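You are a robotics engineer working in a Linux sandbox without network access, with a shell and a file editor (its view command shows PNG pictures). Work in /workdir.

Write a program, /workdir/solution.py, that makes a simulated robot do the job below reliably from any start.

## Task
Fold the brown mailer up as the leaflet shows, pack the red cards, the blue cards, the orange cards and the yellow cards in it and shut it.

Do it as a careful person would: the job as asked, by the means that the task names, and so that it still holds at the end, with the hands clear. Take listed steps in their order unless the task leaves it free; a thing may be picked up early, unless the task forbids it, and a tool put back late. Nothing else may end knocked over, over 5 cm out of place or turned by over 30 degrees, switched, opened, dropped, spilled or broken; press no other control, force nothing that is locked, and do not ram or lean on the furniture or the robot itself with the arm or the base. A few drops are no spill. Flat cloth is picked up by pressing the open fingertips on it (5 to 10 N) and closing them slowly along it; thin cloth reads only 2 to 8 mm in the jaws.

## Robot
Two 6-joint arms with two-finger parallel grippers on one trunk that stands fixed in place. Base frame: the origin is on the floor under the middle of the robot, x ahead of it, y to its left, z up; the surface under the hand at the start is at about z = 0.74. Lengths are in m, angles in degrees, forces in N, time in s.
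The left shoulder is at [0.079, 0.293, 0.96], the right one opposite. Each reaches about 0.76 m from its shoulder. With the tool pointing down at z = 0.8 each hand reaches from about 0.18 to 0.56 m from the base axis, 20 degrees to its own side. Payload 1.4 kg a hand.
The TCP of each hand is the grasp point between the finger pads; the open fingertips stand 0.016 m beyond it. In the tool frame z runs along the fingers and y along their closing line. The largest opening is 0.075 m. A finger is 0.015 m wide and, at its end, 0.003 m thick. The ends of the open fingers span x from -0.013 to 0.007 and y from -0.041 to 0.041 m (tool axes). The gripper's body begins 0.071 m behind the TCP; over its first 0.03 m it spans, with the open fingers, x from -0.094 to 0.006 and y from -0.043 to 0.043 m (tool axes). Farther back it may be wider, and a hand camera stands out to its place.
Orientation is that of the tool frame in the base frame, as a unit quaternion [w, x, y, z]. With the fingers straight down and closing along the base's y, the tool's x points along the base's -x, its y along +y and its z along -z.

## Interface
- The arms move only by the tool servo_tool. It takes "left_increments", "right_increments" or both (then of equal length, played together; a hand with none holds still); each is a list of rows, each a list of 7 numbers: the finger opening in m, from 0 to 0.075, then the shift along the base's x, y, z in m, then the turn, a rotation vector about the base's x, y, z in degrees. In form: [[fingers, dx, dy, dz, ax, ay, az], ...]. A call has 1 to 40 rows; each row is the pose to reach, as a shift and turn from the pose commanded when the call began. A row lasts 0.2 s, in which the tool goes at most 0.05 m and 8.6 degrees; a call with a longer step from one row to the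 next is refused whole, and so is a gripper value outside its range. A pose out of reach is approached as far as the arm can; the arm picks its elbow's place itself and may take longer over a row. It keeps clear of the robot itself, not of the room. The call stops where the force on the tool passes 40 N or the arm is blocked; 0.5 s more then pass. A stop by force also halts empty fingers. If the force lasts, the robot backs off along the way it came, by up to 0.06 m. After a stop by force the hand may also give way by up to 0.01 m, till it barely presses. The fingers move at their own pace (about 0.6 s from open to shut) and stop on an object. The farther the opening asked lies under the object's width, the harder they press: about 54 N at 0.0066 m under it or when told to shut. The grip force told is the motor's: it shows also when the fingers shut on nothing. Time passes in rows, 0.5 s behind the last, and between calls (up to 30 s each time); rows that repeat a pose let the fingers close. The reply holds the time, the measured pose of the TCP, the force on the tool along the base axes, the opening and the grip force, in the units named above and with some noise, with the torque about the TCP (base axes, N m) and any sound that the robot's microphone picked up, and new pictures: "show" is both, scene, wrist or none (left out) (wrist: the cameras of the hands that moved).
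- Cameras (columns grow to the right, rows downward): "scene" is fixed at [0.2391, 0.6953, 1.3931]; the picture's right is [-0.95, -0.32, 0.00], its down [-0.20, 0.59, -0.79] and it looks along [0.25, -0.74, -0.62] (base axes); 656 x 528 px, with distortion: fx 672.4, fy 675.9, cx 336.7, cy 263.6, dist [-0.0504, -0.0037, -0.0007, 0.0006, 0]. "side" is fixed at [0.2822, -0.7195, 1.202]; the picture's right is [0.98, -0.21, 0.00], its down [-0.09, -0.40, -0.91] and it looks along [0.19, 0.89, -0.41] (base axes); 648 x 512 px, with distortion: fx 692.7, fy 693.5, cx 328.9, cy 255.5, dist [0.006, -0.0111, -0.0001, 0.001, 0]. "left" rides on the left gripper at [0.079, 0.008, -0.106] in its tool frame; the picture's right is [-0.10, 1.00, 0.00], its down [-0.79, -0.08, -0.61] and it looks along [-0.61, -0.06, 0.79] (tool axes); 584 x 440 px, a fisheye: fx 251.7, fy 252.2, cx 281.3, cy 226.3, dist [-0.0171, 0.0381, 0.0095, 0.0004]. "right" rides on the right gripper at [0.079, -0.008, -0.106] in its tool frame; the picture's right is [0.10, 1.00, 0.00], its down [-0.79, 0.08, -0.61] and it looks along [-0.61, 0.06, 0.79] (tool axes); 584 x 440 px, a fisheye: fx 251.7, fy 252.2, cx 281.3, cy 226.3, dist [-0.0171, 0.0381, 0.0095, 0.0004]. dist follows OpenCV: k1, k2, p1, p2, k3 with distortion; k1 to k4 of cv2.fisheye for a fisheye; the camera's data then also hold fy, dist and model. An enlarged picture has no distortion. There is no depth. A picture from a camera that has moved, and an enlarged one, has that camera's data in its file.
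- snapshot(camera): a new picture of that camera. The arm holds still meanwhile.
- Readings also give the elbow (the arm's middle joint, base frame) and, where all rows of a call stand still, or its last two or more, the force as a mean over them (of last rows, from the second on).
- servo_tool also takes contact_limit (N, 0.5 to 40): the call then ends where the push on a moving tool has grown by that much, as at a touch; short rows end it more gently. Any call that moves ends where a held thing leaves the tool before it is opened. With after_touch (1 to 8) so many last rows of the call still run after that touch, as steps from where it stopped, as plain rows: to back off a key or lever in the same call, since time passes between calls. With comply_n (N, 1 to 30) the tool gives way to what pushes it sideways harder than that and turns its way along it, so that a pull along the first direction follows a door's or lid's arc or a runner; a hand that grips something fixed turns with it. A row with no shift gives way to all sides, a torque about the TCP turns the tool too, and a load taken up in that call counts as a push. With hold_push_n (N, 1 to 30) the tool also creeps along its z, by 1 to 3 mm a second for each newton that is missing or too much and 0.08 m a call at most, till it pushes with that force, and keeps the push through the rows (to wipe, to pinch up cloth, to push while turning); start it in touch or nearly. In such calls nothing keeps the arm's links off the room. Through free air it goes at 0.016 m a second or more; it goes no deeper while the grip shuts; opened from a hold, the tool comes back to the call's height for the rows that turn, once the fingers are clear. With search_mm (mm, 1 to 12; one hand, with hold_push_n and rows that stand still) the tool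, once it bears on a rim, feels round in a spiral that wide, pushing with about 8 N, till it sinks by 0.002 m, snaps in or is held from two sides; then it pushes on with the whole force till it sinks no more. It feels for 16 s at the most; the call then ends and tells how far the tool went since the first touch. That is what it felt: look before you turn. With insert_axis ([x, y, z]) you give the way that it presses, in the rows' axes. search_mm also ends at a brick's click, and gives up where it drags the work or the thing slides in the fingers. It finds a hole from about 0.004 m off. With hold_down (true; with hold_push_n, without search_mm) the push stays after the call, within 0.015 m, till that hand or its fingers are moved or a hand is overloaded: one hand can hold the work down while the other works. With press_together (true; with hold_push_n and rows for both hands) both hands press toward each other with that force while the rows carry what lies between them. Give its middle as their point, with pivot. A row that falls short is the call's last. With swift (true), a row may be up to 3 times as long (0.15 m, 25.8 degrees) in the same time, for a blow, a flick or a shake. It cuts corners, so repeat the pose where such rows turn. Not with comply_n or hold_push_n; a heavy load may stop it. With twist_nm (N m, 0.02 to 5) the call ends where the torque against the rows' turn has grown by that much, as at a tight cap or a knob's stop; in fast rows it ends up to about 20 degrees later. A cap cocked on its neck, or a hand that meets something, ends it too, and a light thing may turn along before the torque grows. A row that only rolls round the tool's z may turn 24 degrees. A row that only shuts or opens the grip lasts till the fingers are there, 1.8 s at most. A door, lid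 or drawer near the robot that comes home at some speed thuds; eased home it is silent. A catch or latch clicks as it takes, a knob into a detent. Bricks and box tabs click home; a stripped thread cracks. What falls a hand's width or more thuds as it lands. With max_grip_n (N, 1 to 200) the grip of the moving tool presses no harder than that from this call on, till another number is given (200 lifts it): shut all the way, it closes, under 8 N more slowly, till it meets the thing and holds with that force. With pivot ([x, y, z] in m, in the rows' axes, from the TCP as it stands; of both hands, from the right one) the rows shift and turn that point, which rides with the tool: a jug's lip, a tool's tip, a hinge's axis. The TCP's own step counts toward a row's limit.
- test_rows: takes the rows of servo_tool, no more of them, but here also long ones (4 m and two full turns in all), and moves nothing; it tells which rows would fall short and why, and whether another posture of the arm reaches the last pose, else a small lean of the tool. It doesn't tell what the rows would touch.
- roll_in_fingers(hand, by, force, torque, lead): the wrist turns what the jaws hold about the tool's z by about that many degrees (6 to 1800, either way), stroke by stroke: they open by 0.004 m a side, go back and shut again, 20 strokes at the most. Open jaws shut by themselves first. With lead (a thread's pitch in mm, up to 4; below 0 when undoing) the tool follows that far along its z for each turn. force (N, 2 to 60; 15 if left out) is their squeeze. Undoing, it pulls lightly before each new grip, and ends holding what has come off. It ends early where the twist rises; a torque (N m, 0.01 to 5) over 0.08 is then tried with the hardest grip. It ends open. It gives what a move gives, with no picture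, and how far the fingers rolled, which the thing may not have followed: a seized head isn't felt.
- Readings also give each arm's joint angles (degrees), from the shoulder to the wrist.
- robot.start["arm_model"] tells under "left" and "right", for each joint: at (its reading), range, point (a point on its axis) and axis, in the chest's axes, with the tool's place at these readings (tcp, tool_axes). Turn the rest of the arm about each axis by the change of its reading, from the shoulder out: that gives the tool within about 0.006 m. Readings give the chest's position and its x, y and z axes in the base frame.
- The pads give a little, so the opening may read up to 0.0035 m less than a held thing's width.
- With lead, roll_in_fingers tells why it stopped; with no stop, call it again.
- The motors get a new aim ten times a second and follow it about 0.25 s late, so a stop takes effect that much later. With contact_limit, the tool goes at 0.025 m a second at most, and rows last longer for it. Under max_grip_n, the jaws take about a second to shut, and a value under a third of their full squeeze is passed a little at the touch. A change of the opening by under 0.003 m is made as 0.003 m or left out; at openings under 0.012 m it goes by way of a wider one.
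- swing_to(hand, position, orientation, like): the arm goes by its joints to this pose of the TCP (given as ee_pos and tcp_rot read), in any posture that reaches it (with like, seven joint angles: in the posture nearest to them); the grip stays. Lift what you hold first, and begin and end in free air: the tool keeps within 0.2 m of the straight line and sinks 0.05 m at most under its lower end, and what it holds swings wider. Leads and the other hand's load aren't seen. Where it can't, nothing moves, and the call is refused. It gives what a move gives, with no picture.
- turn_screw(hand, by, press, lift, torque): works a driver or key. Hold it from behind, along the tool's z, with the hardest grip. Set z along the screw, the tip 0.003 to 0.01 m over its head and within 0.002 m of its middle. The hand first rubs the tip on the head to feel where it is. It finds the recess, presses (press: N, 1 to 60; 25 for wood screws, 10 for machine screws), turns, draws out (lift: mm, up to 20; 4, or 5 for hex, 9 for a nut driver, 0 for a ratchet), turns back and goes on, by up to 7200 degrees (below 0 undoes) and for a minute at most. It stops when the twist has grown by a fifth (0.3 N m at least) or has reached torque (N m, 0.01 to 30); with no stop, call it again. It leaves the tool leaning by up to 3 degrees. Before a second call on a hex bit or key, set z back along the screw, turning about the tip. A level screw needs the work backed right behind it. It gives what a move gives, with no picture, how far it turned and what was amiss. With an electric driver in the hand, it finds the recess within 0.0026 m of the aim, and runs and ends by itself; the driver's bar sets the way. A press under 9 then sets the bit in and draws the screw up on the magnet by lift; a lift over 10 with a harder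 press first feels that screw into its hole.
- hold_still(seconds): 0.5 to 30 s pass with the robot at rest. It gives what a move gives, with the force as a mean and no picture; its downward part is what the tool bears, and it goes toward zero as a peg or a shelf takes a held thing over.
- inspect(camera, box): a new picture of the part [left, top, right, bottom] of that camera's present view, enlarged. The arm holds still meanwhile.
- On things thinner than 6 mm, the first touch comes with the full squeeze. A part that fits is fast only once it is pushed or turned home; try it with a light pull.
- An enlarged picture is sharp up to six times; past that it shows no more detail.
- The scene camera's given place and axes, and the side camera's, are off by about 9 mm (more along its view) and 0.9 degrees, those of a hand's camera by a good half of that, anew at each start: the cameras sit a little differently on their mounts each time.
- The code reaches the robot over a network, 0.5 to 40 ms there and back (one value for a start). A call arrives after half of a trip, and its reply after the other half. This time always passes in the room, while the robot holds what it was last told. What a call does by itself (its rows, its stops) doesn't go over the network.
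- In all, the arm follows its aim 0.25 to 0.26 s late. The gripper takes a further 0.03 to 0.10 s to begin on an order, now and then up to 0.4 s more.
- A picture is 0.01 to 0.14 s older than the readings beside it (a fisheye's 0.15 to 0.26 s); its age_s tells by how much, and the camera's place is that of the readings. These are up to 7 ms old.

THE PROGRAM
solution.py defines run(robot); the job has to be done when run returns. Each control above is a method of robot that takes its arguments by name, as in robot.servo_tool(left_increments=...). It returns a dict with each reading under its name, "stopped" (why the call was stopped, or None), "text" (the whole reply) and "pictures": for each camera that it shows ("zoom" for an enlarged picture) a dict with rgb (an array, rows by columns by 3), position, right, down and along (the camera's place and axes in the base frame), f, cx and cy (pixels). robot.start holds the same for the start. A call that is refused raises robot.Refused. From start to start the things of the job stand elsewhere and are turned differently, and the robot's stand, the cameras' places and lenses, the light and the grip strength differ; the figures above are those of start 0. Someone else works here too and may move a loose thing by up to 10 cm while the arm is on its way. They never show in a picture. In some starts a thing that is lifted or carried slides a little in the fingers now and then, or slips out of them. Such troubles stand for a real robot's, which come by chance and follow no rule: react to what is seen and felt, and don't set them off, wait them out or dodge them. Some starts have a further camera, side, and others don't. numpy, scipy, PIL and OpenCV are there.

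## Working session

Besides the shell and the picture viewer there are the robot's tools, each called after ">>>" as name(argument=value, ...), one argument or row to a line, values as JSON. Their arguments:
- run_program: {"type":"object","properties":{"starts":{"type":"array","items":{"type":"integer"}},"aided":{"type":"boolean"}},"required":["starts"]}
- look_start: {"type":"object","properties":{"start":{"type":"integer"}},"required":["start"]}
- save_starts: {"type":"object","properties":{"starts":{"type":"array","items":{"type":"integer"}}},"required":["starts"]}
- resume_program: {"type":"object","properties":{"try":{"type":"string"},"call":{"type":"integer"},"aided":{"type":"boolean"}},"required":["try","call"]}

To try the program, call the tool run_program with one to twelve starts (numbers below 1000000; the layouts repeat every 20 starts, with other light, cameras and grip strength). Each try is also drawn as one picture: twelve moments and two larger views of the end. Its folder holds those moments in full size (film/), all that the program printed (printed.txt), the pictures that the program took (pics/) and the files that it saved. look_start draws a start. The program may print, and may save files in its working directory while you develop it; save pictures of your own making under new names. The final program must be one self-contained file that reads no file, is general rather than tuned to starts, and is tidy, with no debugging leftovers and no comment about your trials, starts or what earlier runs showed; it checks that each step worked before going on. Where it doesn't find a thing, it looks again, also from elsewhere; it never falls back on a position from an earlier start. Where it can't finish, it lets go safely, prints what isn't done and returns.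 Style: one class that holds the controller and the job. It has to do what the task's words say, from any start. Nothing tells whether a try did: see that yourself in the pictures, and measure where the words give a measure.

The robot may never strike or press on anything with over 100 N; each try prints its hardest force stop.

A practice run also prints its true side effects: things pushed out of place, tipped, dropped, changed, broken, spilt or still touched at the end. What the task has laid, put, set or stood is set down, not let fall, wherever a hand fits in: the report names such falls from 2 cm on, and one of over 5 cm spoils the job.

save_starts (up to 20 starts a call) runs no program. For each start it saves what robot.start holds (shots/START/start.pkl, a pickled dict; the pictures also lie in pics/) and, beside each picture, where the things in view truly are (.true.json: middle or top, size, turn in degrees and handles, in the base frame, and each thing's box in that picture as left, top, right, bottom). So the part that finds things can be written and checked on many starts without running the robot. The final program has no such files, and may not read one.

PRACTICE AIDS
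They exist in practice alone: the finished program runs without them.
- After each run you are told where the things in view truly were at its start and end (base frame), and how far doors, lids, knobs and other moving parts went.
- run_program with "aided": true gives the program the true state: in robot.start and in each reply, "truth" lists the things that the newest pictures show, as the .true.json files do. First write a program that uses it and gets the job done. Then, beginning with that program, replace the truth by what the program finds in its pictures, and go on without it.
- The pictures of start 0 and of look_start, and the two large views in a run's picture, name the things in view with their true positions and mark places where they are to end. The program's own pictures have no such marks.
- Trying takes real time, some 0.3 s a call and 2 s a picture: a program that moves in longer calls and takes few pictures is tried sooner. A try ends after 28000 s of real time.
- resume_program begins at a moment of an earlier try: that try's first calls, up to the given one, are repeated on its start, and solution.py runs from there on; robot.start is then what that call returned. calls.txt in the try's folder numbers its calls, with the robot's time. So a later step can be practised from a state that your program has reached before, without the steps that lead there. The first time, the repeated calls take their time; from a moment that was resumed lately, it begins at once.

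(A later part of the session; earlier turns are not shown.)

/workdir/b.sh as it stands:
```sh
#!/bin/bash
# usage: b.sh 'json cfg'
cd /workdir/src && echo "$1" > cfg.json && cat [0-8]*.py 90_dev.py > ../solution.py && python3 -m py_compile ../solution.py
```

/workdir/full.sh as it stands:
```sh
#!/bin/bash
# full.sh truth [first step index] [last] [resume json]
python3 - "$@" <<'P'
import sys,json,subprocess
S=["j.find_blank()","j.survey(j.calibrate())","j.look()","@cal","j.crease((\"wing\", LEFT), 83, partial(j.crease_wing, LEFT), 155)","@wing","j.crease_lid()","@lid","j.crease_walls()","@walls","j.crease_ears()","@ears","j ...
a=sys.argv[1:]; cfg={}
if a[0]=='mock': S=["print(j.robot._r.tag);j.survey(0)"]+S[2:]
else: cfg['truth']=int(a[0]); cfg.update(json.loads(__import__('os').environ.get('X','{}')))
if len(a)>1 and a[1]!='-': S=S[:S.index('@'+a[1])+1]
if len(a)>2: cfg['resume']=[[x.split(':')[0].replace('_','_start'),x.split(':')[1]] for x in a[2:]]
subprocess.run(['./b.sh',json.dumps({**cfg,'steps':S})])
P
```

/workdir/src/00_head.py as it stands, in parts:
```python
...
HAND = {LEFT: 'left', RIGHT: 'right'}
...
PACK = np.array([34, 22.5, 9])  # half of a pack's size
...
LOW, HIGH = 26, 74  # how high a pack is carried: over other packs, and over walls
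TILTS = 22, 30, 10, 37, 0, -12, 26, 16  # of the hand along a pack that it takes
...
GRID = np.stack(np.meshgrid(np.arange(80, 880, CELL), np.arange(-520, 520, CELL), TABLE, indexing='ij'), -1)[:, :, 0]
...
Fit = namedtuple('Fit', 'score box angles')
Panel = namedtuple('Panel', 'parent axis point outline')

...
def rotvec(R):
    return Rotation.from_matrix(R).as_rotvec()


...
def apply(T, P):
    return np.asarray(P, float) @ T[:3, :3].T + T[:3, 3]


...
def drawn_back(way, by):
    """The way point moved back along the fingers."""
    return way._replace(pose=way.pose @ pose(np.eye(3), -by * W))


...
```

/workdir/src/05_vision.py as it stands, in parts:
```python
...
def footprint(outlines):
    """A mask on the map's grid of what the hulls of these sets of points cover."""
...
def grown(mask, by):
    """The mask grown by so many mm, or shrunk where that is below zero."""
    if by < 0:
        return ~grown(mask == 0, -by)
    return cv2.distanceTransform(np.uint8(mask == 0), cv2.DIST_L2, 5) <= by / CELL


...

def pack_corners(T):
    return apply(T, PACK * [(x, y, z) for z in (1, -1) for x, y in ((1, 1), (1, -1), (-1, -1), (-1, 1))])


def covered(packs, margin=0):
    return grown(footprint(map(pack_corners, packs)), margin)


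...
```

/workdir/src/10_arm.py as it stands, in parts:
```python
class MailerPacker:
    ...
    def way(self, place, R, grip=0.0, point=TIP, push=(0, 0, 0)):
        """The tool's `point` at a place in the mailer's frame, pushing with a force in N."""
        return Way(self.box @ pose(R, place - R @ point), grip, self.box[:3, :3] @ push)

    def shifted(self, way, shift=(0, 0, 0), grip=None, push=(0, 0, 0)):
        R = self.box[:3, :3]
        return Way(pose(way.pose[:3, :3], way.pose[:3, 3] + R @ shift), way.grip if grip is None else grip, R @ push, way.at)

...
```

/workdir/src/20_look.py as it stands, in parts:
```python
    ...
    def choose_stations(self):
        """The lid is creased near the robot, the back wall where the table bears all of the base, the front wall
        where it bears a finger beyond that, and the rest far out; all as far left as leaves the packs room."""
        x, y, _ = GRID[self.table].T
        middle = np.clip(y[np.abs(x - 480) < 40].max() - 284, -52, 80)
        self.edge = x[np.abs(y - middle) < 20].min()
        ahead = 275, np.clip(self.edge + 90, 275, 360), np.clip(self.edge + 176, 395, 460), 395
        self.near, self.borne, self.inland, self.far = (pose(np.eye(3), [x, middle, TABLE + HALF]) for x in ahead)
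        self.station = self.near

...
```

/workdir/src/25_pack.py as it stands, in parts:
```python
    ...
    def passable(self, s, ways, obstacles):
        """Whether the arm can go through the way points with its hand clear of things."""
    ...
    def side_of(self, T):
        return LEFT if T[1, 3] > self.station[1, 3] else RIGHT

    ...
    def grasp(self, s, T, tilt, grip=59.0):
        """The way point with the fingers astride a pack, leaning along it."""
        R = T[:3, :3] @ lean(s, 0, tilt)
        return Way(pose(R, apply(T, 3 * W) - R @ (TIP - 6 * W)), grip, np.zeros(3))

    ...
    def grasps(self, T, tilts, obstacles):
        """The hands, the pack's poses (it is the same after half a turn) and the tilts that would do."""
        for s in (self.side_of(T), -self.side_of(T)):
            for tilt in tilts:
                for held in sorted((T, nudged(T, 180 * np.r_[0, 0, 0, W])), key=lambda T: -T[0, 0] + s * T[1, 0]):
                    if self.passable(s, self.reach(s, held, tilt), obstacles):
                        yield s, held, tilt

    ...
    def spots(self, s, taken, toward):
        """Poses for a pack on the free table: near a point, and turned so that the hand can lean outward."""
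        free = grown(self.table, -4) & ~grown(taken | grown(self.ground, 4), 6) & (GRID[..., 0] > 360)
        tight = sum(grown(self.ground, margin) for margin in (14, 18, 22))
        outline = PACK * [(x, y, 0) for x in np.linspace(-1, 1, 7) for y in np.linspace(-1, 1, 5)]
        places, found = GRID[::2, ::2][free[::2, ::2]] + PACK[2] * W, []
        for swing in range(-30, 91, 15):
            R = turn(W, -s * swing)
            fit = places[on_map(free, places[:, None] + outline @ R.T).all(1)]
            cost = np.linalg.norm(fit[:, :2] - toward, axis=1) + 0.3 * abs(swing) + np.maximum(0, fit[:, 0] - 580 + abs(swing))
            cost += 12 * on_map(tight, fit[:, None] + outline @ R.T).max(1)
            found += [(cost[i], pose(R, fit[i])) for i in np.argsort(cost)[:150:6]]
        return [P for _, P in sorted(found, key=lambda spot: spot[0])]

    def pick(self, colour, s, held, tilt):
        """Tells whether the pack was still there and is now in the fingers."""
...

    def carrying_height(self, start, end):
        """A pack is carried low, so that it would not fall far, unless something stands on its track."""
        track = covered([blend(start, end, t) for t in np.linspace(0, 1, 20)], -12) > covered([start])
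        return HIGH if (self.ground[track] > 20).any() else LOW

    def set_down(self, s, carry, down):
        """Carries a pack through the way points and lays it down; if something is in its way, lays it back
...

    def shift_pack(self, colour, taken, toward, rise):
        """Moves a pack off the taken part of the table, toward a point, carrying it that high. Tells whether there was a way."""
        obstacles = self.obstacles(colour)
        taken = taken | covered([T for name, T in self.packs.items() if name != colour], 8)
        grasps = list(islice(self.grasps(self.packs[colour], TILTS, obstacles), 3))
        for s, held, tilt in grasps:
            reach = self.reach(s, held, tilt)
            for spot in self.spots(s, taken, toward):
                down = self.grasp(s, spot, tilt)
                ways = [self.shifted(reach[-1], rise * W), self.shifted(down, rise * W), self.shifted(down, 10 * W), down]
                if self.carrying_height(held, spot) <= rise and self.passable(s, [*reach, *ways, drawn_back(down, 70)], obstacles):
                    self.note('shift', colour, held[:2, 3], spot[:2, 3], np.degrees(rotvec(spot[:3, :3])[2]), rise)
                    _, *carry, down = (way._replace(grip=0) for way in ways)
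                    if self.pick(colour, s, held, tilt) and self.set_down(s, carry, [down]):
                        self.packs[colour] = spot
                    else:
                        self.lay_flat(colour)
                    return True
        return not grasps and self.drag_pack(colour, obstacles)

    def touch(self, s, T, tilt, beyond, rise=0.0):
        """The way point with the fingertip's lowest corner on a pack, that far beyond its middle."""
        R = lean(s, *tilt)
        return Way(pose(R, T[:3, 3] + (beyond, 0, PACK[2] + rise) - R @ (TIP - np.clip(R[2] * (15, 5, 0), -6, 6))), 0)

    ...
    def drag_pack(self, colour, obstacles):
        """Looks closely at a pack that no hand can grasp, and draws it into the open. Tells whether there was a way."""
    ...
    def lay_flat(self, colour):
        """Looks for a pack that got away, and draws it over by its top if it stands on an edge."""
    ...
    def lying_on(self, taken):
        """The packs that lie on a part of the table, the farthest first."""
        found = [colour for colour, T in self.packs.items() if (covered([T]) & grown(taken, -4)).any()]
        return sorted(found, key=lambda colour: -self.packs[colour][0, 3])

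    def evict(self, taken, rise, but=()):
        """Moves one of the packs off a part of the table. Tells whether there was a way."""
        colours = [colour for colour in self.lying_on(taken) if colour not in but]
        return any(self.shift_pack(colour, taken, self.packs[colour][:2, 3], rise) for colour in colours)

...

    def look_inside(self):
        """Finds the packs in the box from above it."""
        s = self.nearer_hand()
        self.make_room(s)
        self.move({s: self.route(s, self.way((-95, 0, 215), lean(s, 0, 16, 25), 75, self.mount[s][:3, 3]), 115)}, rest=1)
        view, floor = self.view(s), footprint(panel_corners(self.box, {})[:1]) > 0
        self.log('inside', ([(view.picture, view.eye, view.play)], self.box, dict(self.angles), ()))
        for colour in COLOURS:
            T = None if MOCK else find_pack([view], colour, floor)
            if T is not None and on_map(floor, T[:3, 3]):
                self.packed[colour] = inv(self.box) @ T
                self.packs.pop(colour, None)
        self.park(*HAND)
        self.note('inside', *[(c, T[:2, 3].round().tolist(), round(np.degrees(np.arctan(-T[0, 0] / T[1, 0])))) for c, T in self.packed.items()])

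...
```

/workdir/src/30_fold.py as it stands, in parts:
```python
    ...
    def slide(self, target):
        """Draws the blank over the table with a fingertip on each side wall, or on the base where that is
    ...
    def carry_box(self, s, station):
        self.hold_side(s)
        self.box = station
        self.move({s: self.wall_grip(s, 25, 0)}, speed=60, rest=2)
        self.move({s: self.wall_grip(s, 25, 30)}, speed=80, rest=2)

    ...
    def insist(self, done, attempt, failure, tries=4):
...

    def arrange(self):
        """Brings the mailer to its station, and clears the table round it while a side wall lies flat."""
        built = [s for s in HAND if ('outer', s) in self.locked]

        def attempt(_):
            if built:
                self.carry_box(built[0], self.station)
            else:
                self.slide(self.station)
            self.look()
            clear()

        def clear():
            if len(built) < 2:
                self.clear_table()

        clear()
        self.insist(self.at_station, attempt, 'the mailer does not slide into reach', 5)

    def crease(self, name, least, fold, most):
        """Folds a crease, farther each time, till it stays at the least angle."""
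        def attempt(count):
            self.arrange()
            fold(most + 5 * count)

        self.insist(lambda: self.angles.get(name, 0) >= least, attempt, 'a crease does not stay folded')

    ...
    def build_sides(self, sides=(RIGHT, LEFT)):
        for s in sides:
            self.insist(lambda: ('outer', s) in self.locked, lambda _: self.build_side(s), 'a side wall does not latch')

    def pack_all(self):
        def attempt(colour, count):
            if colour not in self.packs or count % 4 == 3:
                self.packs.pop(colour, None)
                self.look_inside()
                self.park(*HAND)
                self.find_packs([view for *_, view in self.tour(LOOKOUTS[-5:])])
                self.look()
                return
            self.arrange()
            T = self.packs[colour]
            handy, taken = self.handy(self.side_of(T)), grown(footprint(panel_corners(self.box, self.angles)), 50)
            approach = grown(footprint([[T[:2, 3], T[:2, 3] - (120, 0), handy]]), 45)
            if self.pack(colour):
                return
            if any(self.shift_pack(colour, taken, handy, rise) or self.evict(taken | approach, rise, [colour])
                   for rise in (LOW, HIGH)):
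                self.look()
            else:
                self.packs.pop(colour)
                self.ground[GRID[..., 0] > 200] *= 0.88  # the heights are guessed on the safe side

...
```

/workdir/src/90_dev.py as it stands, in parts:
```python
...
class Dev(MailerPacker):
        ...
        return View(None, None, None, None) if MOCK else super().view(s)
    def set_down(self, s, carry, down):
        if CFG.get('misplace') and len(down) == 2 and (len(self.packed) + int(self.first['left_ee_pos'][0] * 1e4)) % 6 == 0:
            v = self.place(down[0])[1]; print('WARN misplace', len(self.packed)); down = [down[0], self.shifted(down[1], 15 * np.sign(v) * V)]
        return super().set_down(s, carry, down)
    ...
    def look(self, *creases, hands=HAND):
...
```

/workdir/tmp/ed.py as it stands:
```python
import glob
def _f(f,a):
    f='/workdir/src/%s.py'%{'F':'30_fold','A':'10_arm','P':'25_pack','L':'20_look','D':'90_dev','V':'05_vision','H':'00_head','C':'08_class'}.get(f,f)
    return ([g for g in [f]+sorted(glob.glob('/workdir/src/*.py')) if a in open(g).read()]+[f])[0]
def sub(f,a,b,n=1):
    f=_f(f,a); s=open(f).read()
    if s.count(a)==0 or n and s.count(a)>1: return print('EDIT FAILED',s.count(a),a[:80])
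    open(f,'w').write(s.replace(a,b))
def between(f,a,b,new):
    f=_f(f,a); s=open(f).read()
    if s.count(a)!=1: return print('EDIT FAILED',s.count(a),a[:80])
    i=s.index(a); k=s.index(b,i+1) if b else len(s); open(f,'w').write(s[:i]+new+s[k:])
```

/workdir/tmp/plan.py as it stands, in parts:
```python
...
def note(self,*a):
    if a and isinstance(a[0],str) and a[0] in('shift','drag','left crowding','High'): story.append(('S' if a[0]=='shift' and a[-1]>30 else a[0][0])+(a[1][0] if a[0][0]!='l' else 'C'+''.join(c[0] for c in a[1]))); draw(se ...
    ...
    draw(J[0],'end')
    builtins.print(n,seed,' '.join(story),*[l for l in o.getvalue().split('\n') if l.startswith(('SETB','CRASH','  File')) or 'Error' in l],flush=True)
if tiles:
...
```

```bash
cd /workdir && export OMP_NUM_THREADS=1; python3 - <<'E'
import sys; sys.path.insert(0,'tmp')
from ed import *
sub('H',"Panel = namedtuple(","Shift = namedtuple('Shift', 'colour hand held tilt spot ways')\nPanel = namedtuple(")
between('P',"    def carrying_height","    def set_down",'''    def carrying_height(self, start, end):
        """A pack is carried low, so that it would not fall far, unless something stands on its track."""
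        track = footprint([np.r_[pack_corners(start, -12), pack_corners(end, -12)]]) > footprint([pack_corners(start)])
        return HIGH if (self.ground[track] > 20).any() else LOW

''')
sub('V',"""def pack_corners(T):
    return apply(T, PACK * [""","""def pack_corners(T, margin=0):
    return apply(T, (PACK + margin) * [""")
between('P',"    def shift_pack(","    def touch(",'''    def shifts(self, colour, taken, rise, toward=None):
        """How a pack can be carried, that high, off the taken part of the table: toward a point, or else not far."""
        obstacles = self.obstacles(colour)
        taken = taken | covered([T for name, T in self.packs.items() if name != colour], 8)
        for s, held, tilt in islice(self.grasps(self.packs[colour], TILTS, obstacles), 3):
            reach, spots = self.reach(s, held, tilt), self.spots(s, taken, toward or held[:2, 3])
            for spot in (spot for spot in spots if self.carrying_height(held, spot) <= rise):
                down = self.grasp(s, spot, tilt)
                ways = [self.shifted(down, rise * W), self.shifted(down, 10 * W), down]
                if self.passable(s, [*reach, self.shifted(reach[-1], rise * W), *ways, drawn_back(down, 70)], obstacles):
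                    yield Shift(colour, s, held, tilt, spot, [way._replace(grip=0) for way in ways])

    def shift_pack(self, colour, s, held, tilt, spot, ways):
        self.note('shift', colour, held[:2, 3], spot[:2, 3], np.degrees(rotvec(spot[:3, :3])[2]), (ways[0].pose - ways[2].pose)[2, 3])
        if self.pick(colour, s, held, tilt) and self.set_down(s, ways[:-1], ways[-1:]):
            self.packs[colour] = spot
        else:
            self.lay_flat(colour)

    def move_pack(self, colour, *where):
        """Carries a pack off the taken part of the table, or else draws it into the open. Tells whether there was a way."""
        for shift in self.shifts(colour, *where):
            self.shift_pack(*shift)
            return True
        obstacles = self.obstacles(colour)
        return not any(self.grasps(self.packs[colour], TILTS, obstacles)) and self.drag_pack(colour, obstacles)

''')
between('P',"    def evict(","    def look_inside",'''    def evict(self, taken, rise, but=None):
        """Moves one of the packs off a part of the table. Tells whether there was a way."""
        return any(self.move_pack(colour, taken, rise) for colour in self.lying_on(taken) if colour != but)

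    def beside(self, colour, others):
        return [other for other in others if self.side_of(self.packs[other]) == self.side_of(self.packs[colour])]

    def leaves_room(self, shift, busy):
        """Whether the other packs on that side can be carried low off the busy part of the table afterward."""
        packs, self.packs = self.packs, {**self.packs, shift.colour: shift.spot}
        taken = busy | covered([shift.spot], 12)
        room = all(any(self.shifts(colour, taken, LOW)) for colour in self.beside(shift.colour, self.lying_on(busy)))
        self.packs = packs
        return room

    def clear_table(self):
        """Moves the packs that lie in the way of the folding; where there is no room, first their neighbours."""
        for _ in range(10):
            busy = self.busy()
            crowding = self.lying_on(busy)
            neighbours = [colour for colour in self.packs if colour not in crowding and self.beside(colour, crowding)]
            shifts = (shift for colour in crowding + neighbours for shift in islice(self.shifts(colour, busy, LOW), 0, 120, 2))
            shift = next((shift for shift in shifts if self.leaves_room(shift, busy)), None)
            if shift:
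                self.shift_pack(*shift)
            elif not (self.evict(busy, LOW) or self.evict(busy, HIGH)):
                self.note('left crowding', crowding) if crowding else 0
                return
            self.look()

''')
sub('F',"""            if any(self.shift_pack(colour, taken, handy, rise) or self.evict(taken | approach, rise, [colour])
""","""            if any(self.move_pack(colour, taken, rise, handy) or self.evict(taken | approach, rise, colour)
""")
E
sed -i 's/builtins.print(n,seed,/builtins.print(n,seed,"%.0fs"%(time.time()-t0),/; s/^    G\[.rng.\]=/    import time; t0=time.time(); G["rng"]=/' tmp/plan.py
./full.sh mock; time timeout 550 python3 tmp/plan.py 6,9 -p 2>&1 | grep -v -E "RuntimeW|self.note"
```

```text
6 0 6s sr sy sb / /
9 0 11s sy so sb / / dr so dr
real	0m17.748s
user	0m17.325s
sys	0m0.256s
```

View /workdir/tmp/m1.png

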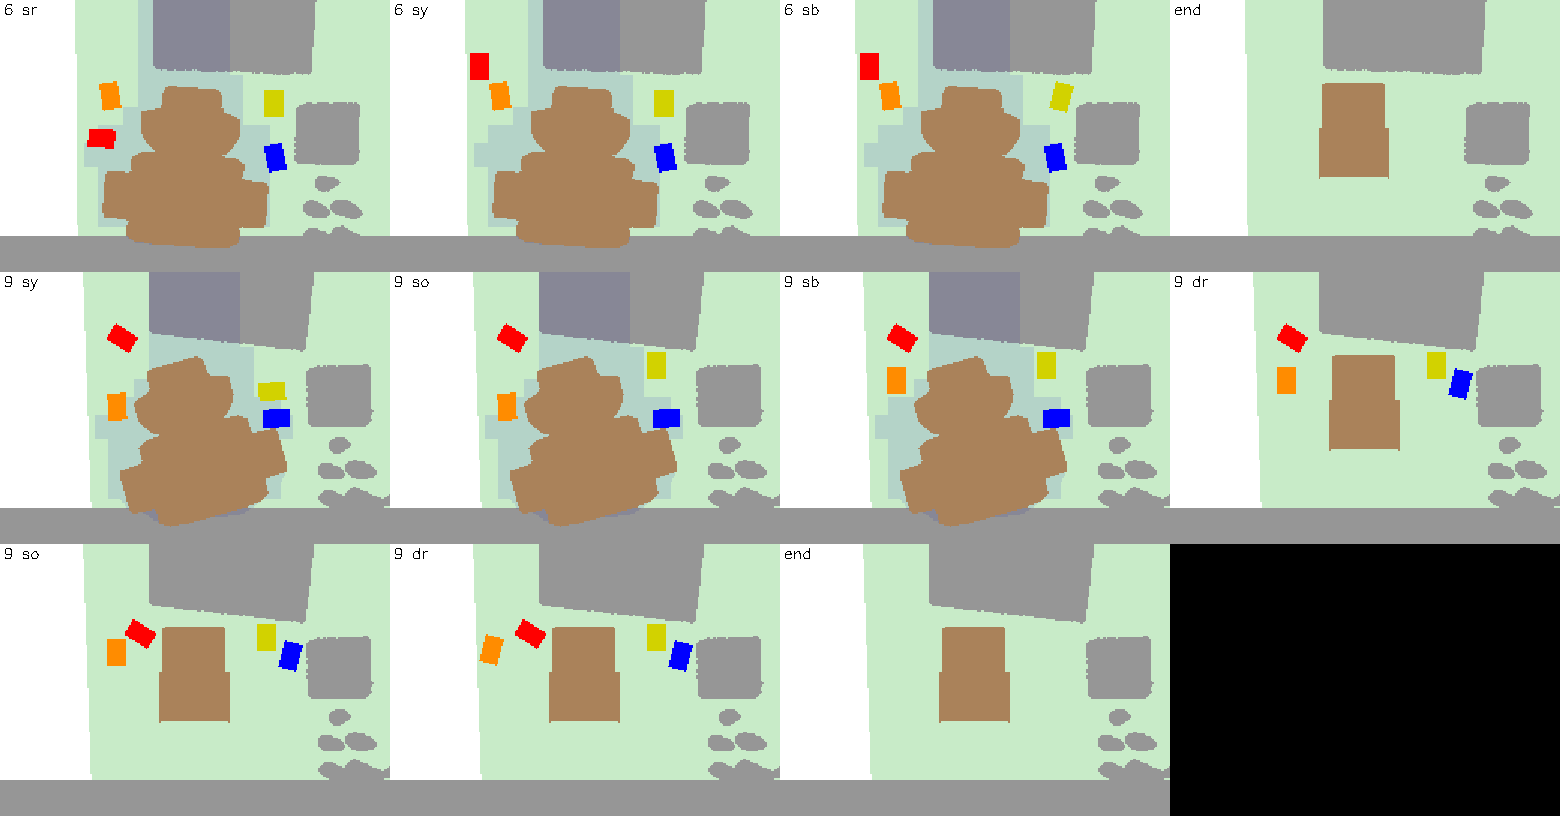

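```bash
cd /workdir && export OMP_NUM_THREADS=1; python3 - <<'E'
import sys; sys.path.insert(0,'tmp')
from ed import *
sub('L',"""all as far left as leaves the packs room.\"\"\"
        x, y, _ = GRID[self.table].T
        middle = np.clip(y[np.abs(x - 480) < 40].max() - 284, -52, 80)
""","""all with room for packs on both sides.\"\"\"
        x, y, _ = GRID[self.table].T
        abreast = np.abs(x - 480) < 40
        left, right = y[abreast].max(), y[abreast & (y < -150) & (self.ground[self.table] > 0)].max(initial=y.min())
        middle = np.clip(np.clip(right + 320, left - 284, left - 256), -52, 80)
""")
E
./full.sh mock; time timeout 570 python3 tmp/plan.py all 2>&1 | grep -v -E "RuntimeW|self.note"
```

```text
0 0 55s so sr dy sy sb / /
1 0 5s sr sb / /
2 0 2s sb so sr / /
3 0 2s so sr sb / /
4 0 3s sy sr / / do
5 0 2s sb sr / /
6 0 2s sr sb / /
7 0 2s sr sy / /
8 0 2s so sr / /
9 0 6s sy so sb / / dr so dr
10 0 3s sy sb sr / /
11 0 4s sr / / dy
12 0 6s / / dr sr dy
13 0 3s so sr sy / /
14 0 3s sr / / dy
15 0 2s sb sr / / so
16 0 4s sy sb sr / / do
17 0 5s sr / / db so dy
18 0 38s do so sr / / sr dy
19 0 4s sr sb / / do
real	2m34.837s
user	2m33.620s
sys	0m0.601s
```

```bash
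cd /workdir && export OMP_NUM_THREADS=1; time timeout 575 python3 tmp/plan.py all 1 4 2>&1 | grep -v -E "RuntimeW|self.note" | paste - - - | cut -c1-230
```

```text
0 1 52s *o so sr dy sy sb / /	0 2 54s so sr dy sy sb / / *y dy	0 3 51s *o sr dy sy sb / /
1 1 3s *o so sr sb / /	1 2 5s sr sb / / *o so	1 3 5s *b sr sb / /
2 1 2s *b sb so sr / /	2 2 3s sb so sr / / *o	2 3 4s *y sb so sr / / dy
3 1 2s *y so sr sb / /	3 2 2s so sr sb / / *y	3 3 2s *b so sb sr / /
4 1 3s *b sy sr / / do	4 2 3s sy sr / / *b do	4 3 3s *r sy sr / / do
5 1 2s *r sr sb / /	5 2 2s sb sr / / *y	5 3 3s *y sb sr / / dy
6 1 2s *r sr sb / /	6 2 3s sr sb / / *o do	6 3 2s *r sr sb / /
7 1 2s *y sy sr / /	7 2 2s sr sy / / *b	7 3 2s *o so sr sy / /
8 1 3s *y so sr / /	8 2 40s so sr / / *r dr SETBACK 120 j.pack_all() the red cards are not in the mailer	8 3 2s *o sr / /
9 1 5s *b sy so / / dr so dr	9 2 4s sy so sb / / *r so dr	9 3 6s *y so sb sy / / dr so dr
10 1 2s *y sy sb sr / /	10 2 3s sy sb sr / / *y	10 3 3s *r sy sb sr / /
11 1 4s *b sb sr / / dy	11 2 4s sr / / *r dy	11 3 4s *r / / dy
12 1 4s *y / / dr sr sy	12 2 6s / / *o dr dr dy	12 3 7s *o so / / dr dr dy
13 1 3s *y so sy sr / /	13 2 3s so sr sy / / *r	13 3 3s *r so sy sr / /
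14 1 3s *r sr / / dy	14 2 4s sr / / *o do dy	14 3 3s *o so sr / / dy
15 1 2s *o sb sr / /	15 2 3s sb sr / / *y so	15 3 3s *y sb sr / / so
16 1 4s *b sy sr sb / / do	16 2 4s sy sb sr / / *r do	16 3 36s *o sy sb do sr / /
17 1 6s *r sr / / db so dy	17 2 6s sr / / *y db so dy	17 3 4s *b sr / / so dy
18 1 40s *y do so sr / / sr	18 2 51s do so sr / / *r sr dy	18 3 40s *b do so sr / / sr dy
19 1 4s *o sr sb / / do	19 2 5s sr sb / / *r dr do	19 3 4s *y sr sb / / do
real	9m6.290s
user	8m59.842s
sys	0m1.729s
```

```bash
cd /workdir && export OMP_NUM_THREADS=1; python3 tmp/plan.py 8:2,2:0 -p 2>&1 | grep -v -E "RuntimeW|self.note"
```

```text
8 2 37s so sr / / *r dr SETBACK 120 j.pack_all() the red cards are not in the mailer
2 0 2s sb so sr / /
```

View /workdir/tmp/m1.png

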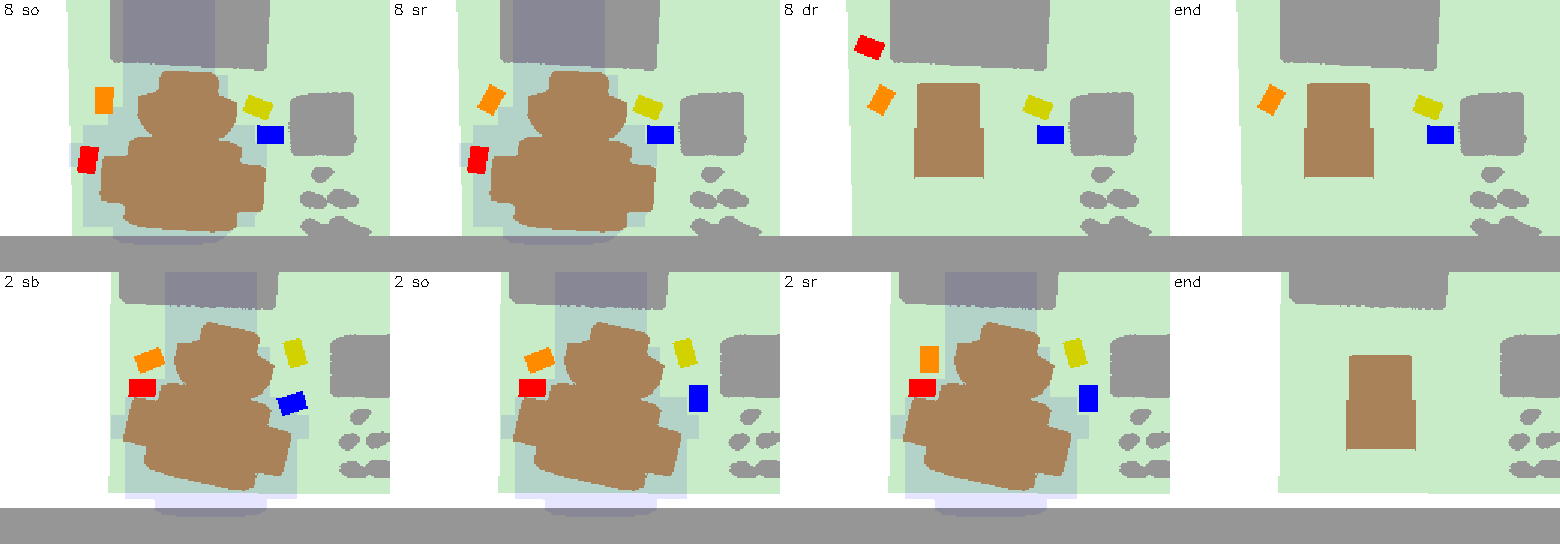

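```bash
cd /workdir && export OMP_NUM_THREADS=1; python3 - <<'E'
import sys; sys.path.insert(0,'tmp')
from ed import *
sub('P',"""        free = grown(self.table, -4) & ~grown(taken | grown(self.ground, 4), 6) & (GRID[..., 0] > 360)
""","""        nearest = 360 if len(self.built()) < 2 else 280
        free = grown(self.table, -4) & ~grown(taken | grown(self.ground, 4), 6) & (GRID[..., 0] > nearest)
""")
between('F',"    def arrange(self):","    def crease(self",'''    def built(self):
        """The sides whose walls are latched."""
        return [s for s in HAND if ('outer', s) in self.locked]

    def arrange(self):
        """Brings the mailer to its station, and clears the table round it while a side wall lies flat."""
        def attempt(_):
            if self.built():
                self.carry_box(self.built()[0], self.station)
            else:
                self.slide(self.station)
            self.look()
            clear()

        def clear():
            if len(self.built()) < 2:
                self.clear_table()

        clear()
        self.insist(self.at_station, attempt, 'the mailer does not slide into reach', 5)

''')
sub('F',"self.insist(lambda: ('outer', s) in self.locked,","self.insist(lambda: s in self.built(),")
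E
./full.sh mock; python3 tmp/plan.py 8:2 -p 2>&1 | grep -v -E "RuntimeW|self.note"; time timeout 500 python3 tmp/plan.py 1,2,3,4,5,6,7,8,9,10,11,12,13,14,15,16,17,19 4 8 2>&1 | grep -v -E "RuntimeW|self.note" | paste - - - - | cut -c1-250
```

```text
8 2 7s so sr / / *r dr so dr
1 4 5s sr sb / / *o	1 5 5s *y sr sb / /	1 6 6s sr sb / / *o do	1 7 5s *y sr sb / /
2 4 4s sb so sr / / *y dy	2 5 4s *y sb so sr / / dy	2 6 2s sb so sr / / *r	2 7 3s *o sr sb / / do
3 4 2s so sr sb / / *r	3 5 2s *r so sr sb / /	3 6 2s so sr sb / / *b	3 7 2s *o sr sb / /
4 4 3s sy sr / / *b do	4 5 3s *r sy sr / / do	4 6 3s sy sr / / *b do	4 7 4s *y sr / / do dy
5 4 2s sb sr / / *o so	5 5 2s *o sb sr / /	5 6 2s sb sr / / *r	5 7 2s *b sb sr / /
6 4 2s sr sb / / *r	6 5 2s *b sr / /	6 6 3s sr sb / / *o do	6 7 2s *y sy sr sb / /
7 4 3s sr sy / / *o do	7 5 3s *o sr sy / / do	7 6 2s sr sy / / *y	7 7 2s *r sr sy / /
8 4 3s so sr / / *o do	8 5 2s *r so sr / /	8 6 4s so sr / / *r dr sr	8 7 3s *y so sr / / sy
9 4 6s sy so sb / / *y dr so dr	9 5 5s *y so sb / / dr so dr	9 6 3s sy so sb / / *r sr	9 7 6s *o sy sb so / / dr so dr
10 4 4s sy sb sr / / *b db Hb	10 5 2s *y sb sr / /	10 6 3s sy sb sr / / *y dy	10 7 3s *b sy sb sr / /
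11 4 4s sr / / *o dy	11 5 4s *y sr / / dy	11 6 6s sr / / *o do dy	11 7 4s *o sr / / so dy
12 4 15s / / *r dr so dr dy	12 5 6s *b / / dr sr dy	12 6 11s / / *r dr so dr dy	12 7 6s / / dr sr dy
13 4 3s so sr sy / / *o	13 5 2s *y so sr / /	13 6 3s so sr sy / / *o	13 7 2s *o sr sy / /
14 4 8s sr / / *r so dr dy	14 5 3s *r sr / / dy	14 6 5s sr / / *r dr dy	14 7 3s *r sr / / dy
15 4 2s sb sr / / *o	15 5 2s *r sb sr / / so	15 6 2s sb sr / / *o	15 7 2s *o sb sr / /
16 4 118s sy sb sr / / *o SETBACK 177 j.pack_all() the orange cards are not in the mailer	16 5 4s *b sy sr sb / / do	16 6 4s sy sb sr / / *o do	16 7 4s *r sy sb sr / / do
17 4 5s sr / / *y db so dy	17 5 6s *o sr / / db do dy	17 6 32s sr / / *o db SETBACK 171 j.pack_all() the orange cards are not in the mailer	17 7 5s *r / / db so dy
19 4 4s sr sb / / *r do	19 5 4s *r sb / / do	19 6 3s sr sb / / *o so	19 7 4s *r sr sb / / do
real	6m53.743s
user	6m52.044s
sys	0m0.433s
```

```bash
cd /workdir && sed -i 's/^\(.*\)"j.look()","@cal",/\1"j.look()","@cal",/' full.sh && ./full.sh 0 && cp -r src /tmp/src_124 && cat src/cfg.json | cut -c1-200
```

```text
{"truth": 0, "steps": ["j.find_blank()", "j.survey(j.calibrate())", "j.look()", "@cal", "j.crease((\"wing\", LEFT), 83, partial(j.crease_wing, LEFT), 155)", "@wing", "j.crease_lid()", "@lid", "j.creas
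```

>>> run_program(
  starts=[260,262,263,266,267,268,269,270,273,275,276,278],
)

```text
start 260: the program ran to its end; ended at 1541 s after 750 calls; force stops 0; side effects: none; picture: runs/124_start260/film.png
truly, at the start (base frame, m): brown mailer middle [0.287, -0.014, 0.741], turned -67.0 degrees; red cards middle [0.474, 0.251, 0.749], turned -137.0 degrees; brown mailer inside top [0.291, -0.013, 0.743], turned -67.0 degrees; blue cards middle [0.505, -0.171, 0.749], turned 118.0 degrees; orange cards middle [0.603, 0.17, 0.749], turned -82.0 degrees; yellow cards middle [0.604, -0.085, 0.749], turned 10.0 degrees; brown mailer left back ear middle [0.325, 0.131, 0.741], turned to 0.0 degrees (shut 90.0, open 0.0); brown mailer left lid wing middle [0.418, 0.154, 0.741], turned to 0.0 degrees (shut 90.0, open 0.0); pink ticket roll middle [0.238, -0.383, 0.755], turned -65.0 degrees; brown mailer left wall top middle [0.227, 0.128, 0.741], turned to 0.0 degrees (shut 90.0, open 0.0); pink ticket roll middle [0.31, -0.382, 0.755], turned -15.0 degrees; brown mailer left outer wall middle [0.239, 0.099, 0.741], turned to 0.0 degrees (shut 90.0, open 0.0); brown mailer left inner wall middle [0.214, 0.158, 0.741], turned to 0.0 degrees (shut 90.0, open 0.0); brown mailer back wall middle [0.373, 0.022, 0.741], turned to -0.0 degrees (shut 90.0, open 0.0); brown mailer lid middle [0.457, 0.058, 0.741], turned to -0.0 degrees (shut 90.0, open 0.0); pink ticket roll middle [0.234, -0.31, 0.755], turned -90.0 degrees
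truly, at the end (base frame, m): brown mailer middle [0.396, 0.059, 0.742], turned -111.0 degrees; red cards middle [0.44, 0.081, 0.752], turned 158.0 degrees; brown mailer inside top [0.4, 0.058, 0.743], turned -111.0 degrees; blue cards middle [0.417, 0.016, 0.752], turned 160.0 degrees; orange cards middle [0.384, 0.103, 0.752], turned 158.0 degrees; yellow cards middle [0.364, 0.037, 0.752], turned -20.0 degrees; brown mailer right wall top middle [0.363, -0.025, 0.799], turned to 92.9 degrees (shut 90.0, open 0.0); brown mailer left wall top middle [0.429, 0.143, 0.799], turned to 94.9 degrees (shut 90.0, open 0.0); brown mailer left front ear middle [0.395, 0.156, 0.77], turned to 89.6 degrees (shut 90.0, open 0.0); brown mailer right back ear middle [0.396, -0.037, 0.769], turned to 89.6 degrees (shut 90.0, open 0.0); brown mailer right outer wall middle [0.362, -0.028, 0.771], turned to 89.5 degrees (shut 90.0, open 0.0); brown mailer right lid wing middle [0.367, -0.014, 0.776], turned to 97.4 degrees (shut 90.0, open 0.0); brown mailer right inner wall middle [0.365, -0.021, 0.771], turned to 86.4 degrees (shut 90.0, open 0.0); brown mailer left outer wall middle [0.43, 0.146, 0.771], turned to 89.6 degrees (shut 90.0, open 0.0); brown mailer left lid wing middle [0.425, 0.136, 0.776], turned to 89.8 degrees (shut 90.0, open 0.0); brown mailer left inner wall middle [0.428, 0.14, 0.77], turned to 85.4 degrees (shut 90.0, open 0.0)
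truly, parts that move: brown mailer left back ear turns from 90 (shut) to 0 (open) degrees: 0 at the start, -9.4 to 148.7 on the way, 89.6 at the end; brown mailer left lid wing turns from 90 (shut) to 0 (open) degrees: 0 at the start, 0 to 161 on the way, 89.8 at the end; brown mailer left wall top turns from 90 (shut) to 0 (open) degrees: 0 at the start, -0.1 to 98.3 on the way, 94.9 at the end; brown mailer left outer wall turns from 90 (shut) to 0 (open) degrees: 0 at the start, -0.1 to 90.4 on the way, 89.6 at the end; brown mailer left inner wall turns from 90 (shut) to 0 (open) degrees: 0 at the start, 0 to 107.7 on the way, 85.4 at the end; brown mailer back wall turns from 90 (shut) to 0 (open) degrees: -0 at the start, -0 to 139.2 on the way, 91 at the end; brown mailer lid turns from 90 (shut) to 0 (open) degrees: -0 at the start, -126.5 to 91.1 on the way, 91.1 at the end; brown mailer right inner wall turns from 90 (shut) to 0 (open) degrees: 0 at the start, 0 to 110.1 on the way, 86.4 at the end
END call 750 t 1540

start 262: the program ran to its end; ended at 1417 s after 701 calls; force stops 0; side effects: none; picture: runs/124_start262/film.png
truly, at the start (base frame, m): brown mailer middle [0.369, -0.036, 0.741], turned -103.0 degrees; red cards middle [0.499, 0.14, 0.749], turned 0.0 degrees; brown mailer inside top [0.373, -0.036, 0.743], turned -103.0 degrees; blue cards middle [0.459, -0.262, 0.749], turned 19.0 degrees; orange cards middle [0.571, 0.119, 0.749], turned -159.0 degrees; yellow cards middle [0.593, -0.269, 0.749], turned 106.0 degrees; pink ticket roll middle [0.288, -0.483, 0.755], turned -65.0 degrees; pink ticket roll middle [0.284, -0.41, 0.755], turned -90.0 degrees; pink ticket roll middle [0.36, -0.482, 0.755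], turned -15.0 degrees; pink ticket roll middle [0.356, -0.408, 0.755], turned -40.0 degrees; pink ticket roll middle [0.422, -0.438, 0.755], turned 10.0 degrees; brown mailer left inner wall middle [0.41, 0.147, 0.741], turned to 0.0 degrees (shut 90.0, open 0.0); brown mailer right inner wall middle [0.329, -0.218, 0.741], turned to 0.0 degrees (shut 90.0, open 0.0); brown mailer left front ear middle [0.306, 0.1, 0.741], turned to -0.0 degrees (shut 90.0, open 0.0); peg stand middle [0.547, -0.44, 0.767], turned -90.0 degrees; brown mailer left wall top middle [0.403, 0.116, 0.741], turned to 0.0 degrees (shut 90.0, open 0.0)
truly, at the end (base frame, m): brown mailer middle [0.403, -0.045, 0.741], turned -111.0 degrees; red cards middle [0.448, -0.021, 0.752], turned -22.0 degrees; brown mailer inside top [0.407, -0.047, 0.743], turned -111.0 degrees; blue cards middle [0.423, -0.085, 0.752], turned -22.0 degrees; orange cards middle [0.39, -0.001, 0.752], turned 159.0 degrees; yellow cards middle [0.368, -0.066, 0.752], turned 159.0 degrees; brown mailer left wall top middle [0.436, 0.039, 0.799], turned to 91.2 degrees (shut 90.0, open 0.0); brown mailer left outer wall middle [0.437, 0.042, 0.771], turned to 89.5 degrees (shut 90.0, open 0.0); brown mailer left lid wing middle [0.433, 0.031, 0.776], turned to 89.8 degrees (shut 90.0, open 0.0); brown mailer right wall top middle [0.37, -0.129, 0.799], turned to 92.1 degrees (shut 90.0, open 0.0); brown mailer left inner wall middle [0.435, 0.035, 0.771], turned to 88.1 degrees (shut 90.0, open 0.0); brown mailer right back ear middle [0.403, -0.142, 0.769], turned to 89.6 degrees (shut 90.0, open 0.0); brown mailer left front ear middle [0.403, 0.052, 0.77], turned to 89.6 degrees (shut 90.0, open 0.0); brown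 mailer left back ear middle [0.469, 0.026, 0.769], turned to 89.6 degrees (shut 90.0, open 0.0); brown mailer right outer wall middle [0.369, -0.132, 0.771], turned to 89.5 degrees (shut 90.0, open 0.0); brown mailer right lid wing middle [0.374, -0.119, 0.776], turned to 95.6 degrees (shut 90.0, open 0.0)
truly, parts that move: brown mailer left inner wall turns from 90 (shut) to 0 (open) degrees: 0 at the start, 0 to 108.6 on the way, 88.1 at the end; brown mailer right inner wall turns from 90 (shut) to 0 (open) degrees: 0 at the start, 0 to 109.8 on the way, 87.2 at the end; brown mailer left front ear turns from 90 (shut) to 0 (open) degrees: -0 at the start, -20.8 to 149.9 on the way, 89.6 at the end; brown mailer left wall top turns from 90 (shut) to 0 (open) degrees: 0 at the start, -0.4 to 98.1 on the way, 91.2 at the end; brown mailer right wall top turns from 90 (shut) to 0 (open) degrees: 0 at the start, 0 to 97.9 on the way, 92.1 at the end; brown mailer left outer wall turns from 90 (shut) to 0 (open) degrees: 0 at the start, -0.1 to 90.4 on the way, 89.5 at the end; brown mailer left back ear turns from 90 (shut) to 0 (open) degrees: 0 at the start, -5.8 to 147.9 on the way, 89.6 at the end; brown mailer back wall turns from 90 (shut) to 0 (open) degrees: -0 at the start, -0 to 137.5 on the way, 90.8 at the end
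END call 701 t 1417

start 263: the program ran to its end; ended at 1492 s after 751 calls; force stops 1, the hardest at 40 N; side effects: none; picture: runs/124_start263/film.png
truly, at the start (base frame, m): brown mailer middle [0.303, -0.045, 0.741], turned -98.0 degrees; red cards middle [0.448, 0.149, 0.749], turned -9.0 degrees; brown mailer inside top [0.307, -0.046, 0.743], turned -98.0 degrees; blue cards middle [0.426, -0.285, 0.749], turned -38.0 degrees; orange cards middle [0.575, 0.106, 0.749], turned -124.0 degrees; yellow cards middle [0.56, -0.302, 0.749], turned 21.0 degrees; brown mailer right inner wall middle [0.278, -0.23, 0.741], turned to 0.0 degrees (shut 90.0, open 0.0); brown mailer right wall top middle [0.282, -0.199, 0.741], turned to 0.0 degrees (shut 90.0, open 0.0); brown mailer right outer wall middle [0.286, -0.167, 0.741], turned to 0.0 degrees (shut 90.0, open 0.0); brown mailer right back ear middle [0.378, -0.175, 0.741], turned to 0.0 degrees (shut 90.0, open 0.0); brown mailer right front ear middle [0.196, -0.15, 0.741], turned to -0.0 degrees (shut 90.0, open 0.0); brown mailer right lid wing middle [0.473, -0.173, 0.741], turned to 0.0 degrees (shut 90.0, open 0.0); pink ticket roll middle [0.306, -0.408, 0.755], turned -40.0 degrees; brown mailer back wall middle [0.395, -0.058, 0.741], turned to -0.0 degrees (shut 90.0, open 0.0); pink ticket roll middle [0.234, -0.41, 0.755], turned -90.0 degrees; pink ticket roll middle [0.372, -0.438, 0.755], turned 10.0 degrees
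truly, at the end (base frame, m): brown mailer middle [0.409, -0.04, 0.741], turned -112.0 degrees; red cards middle [0.454, -0.018, 0.752], turned -22.0 degrees; brown mailer inside top [0.413, -0.041, 0.743], turned -112.0 degrees; blue cards middle [0.43, -0.082, 0.752], turned -22.0 degrees; orange cards middle [0.402, 0.005, 0.752], turned 158.0 degrees; yellow cards middle [0.375, -0.058, 0.752], turned 160.0 degrees; brown mailer right wall top middle [0.375, -0.124, 0.799], turned to 93.5 degrees (shut 90.0, open 0.0); brown mailer left wall top middle [0.443, 0.044, 0.799], turned to 91.3 degrees (shut 90.0, open 0.0); brown mailer right back ear middle [0.408, -0.137, 0.769], turned to 89.6 degrees (shut 90.0, open 0.0); brown mailer right outer wall middle [0.374, -0.127, 0.771], turned to 89.5 degrees (shut 90.0, open 0.0); brown mailer left front ear middle [0.41, 0.057, 0.77], turned to 89.6 degrees (shut 90.0, open 0.0); brown mailer right lid wing middle [0.379, -0.115, 0.776], turned to 93.1 degrees (shut 90.0, open 0.0); brown mailer right inner wall middle [0.377, -0.12, 0.771], turned to 85.8 degrees (shut 90.0, open 0.0); brown mailer left outer wall middle [0.444, 0.047, 0.771], turned to 89.5 degrees (shut 90.0, open 0.0); brown mailer left lid wing middle [0.44, 0.036, 0.776], turned to 90.1 degrees (shut 90.0, open 0.0); brown mailer right front ear middle [0.342, -0.11, 0.77], turned to 89.6 degrees (shut 90.0, open 0.0)
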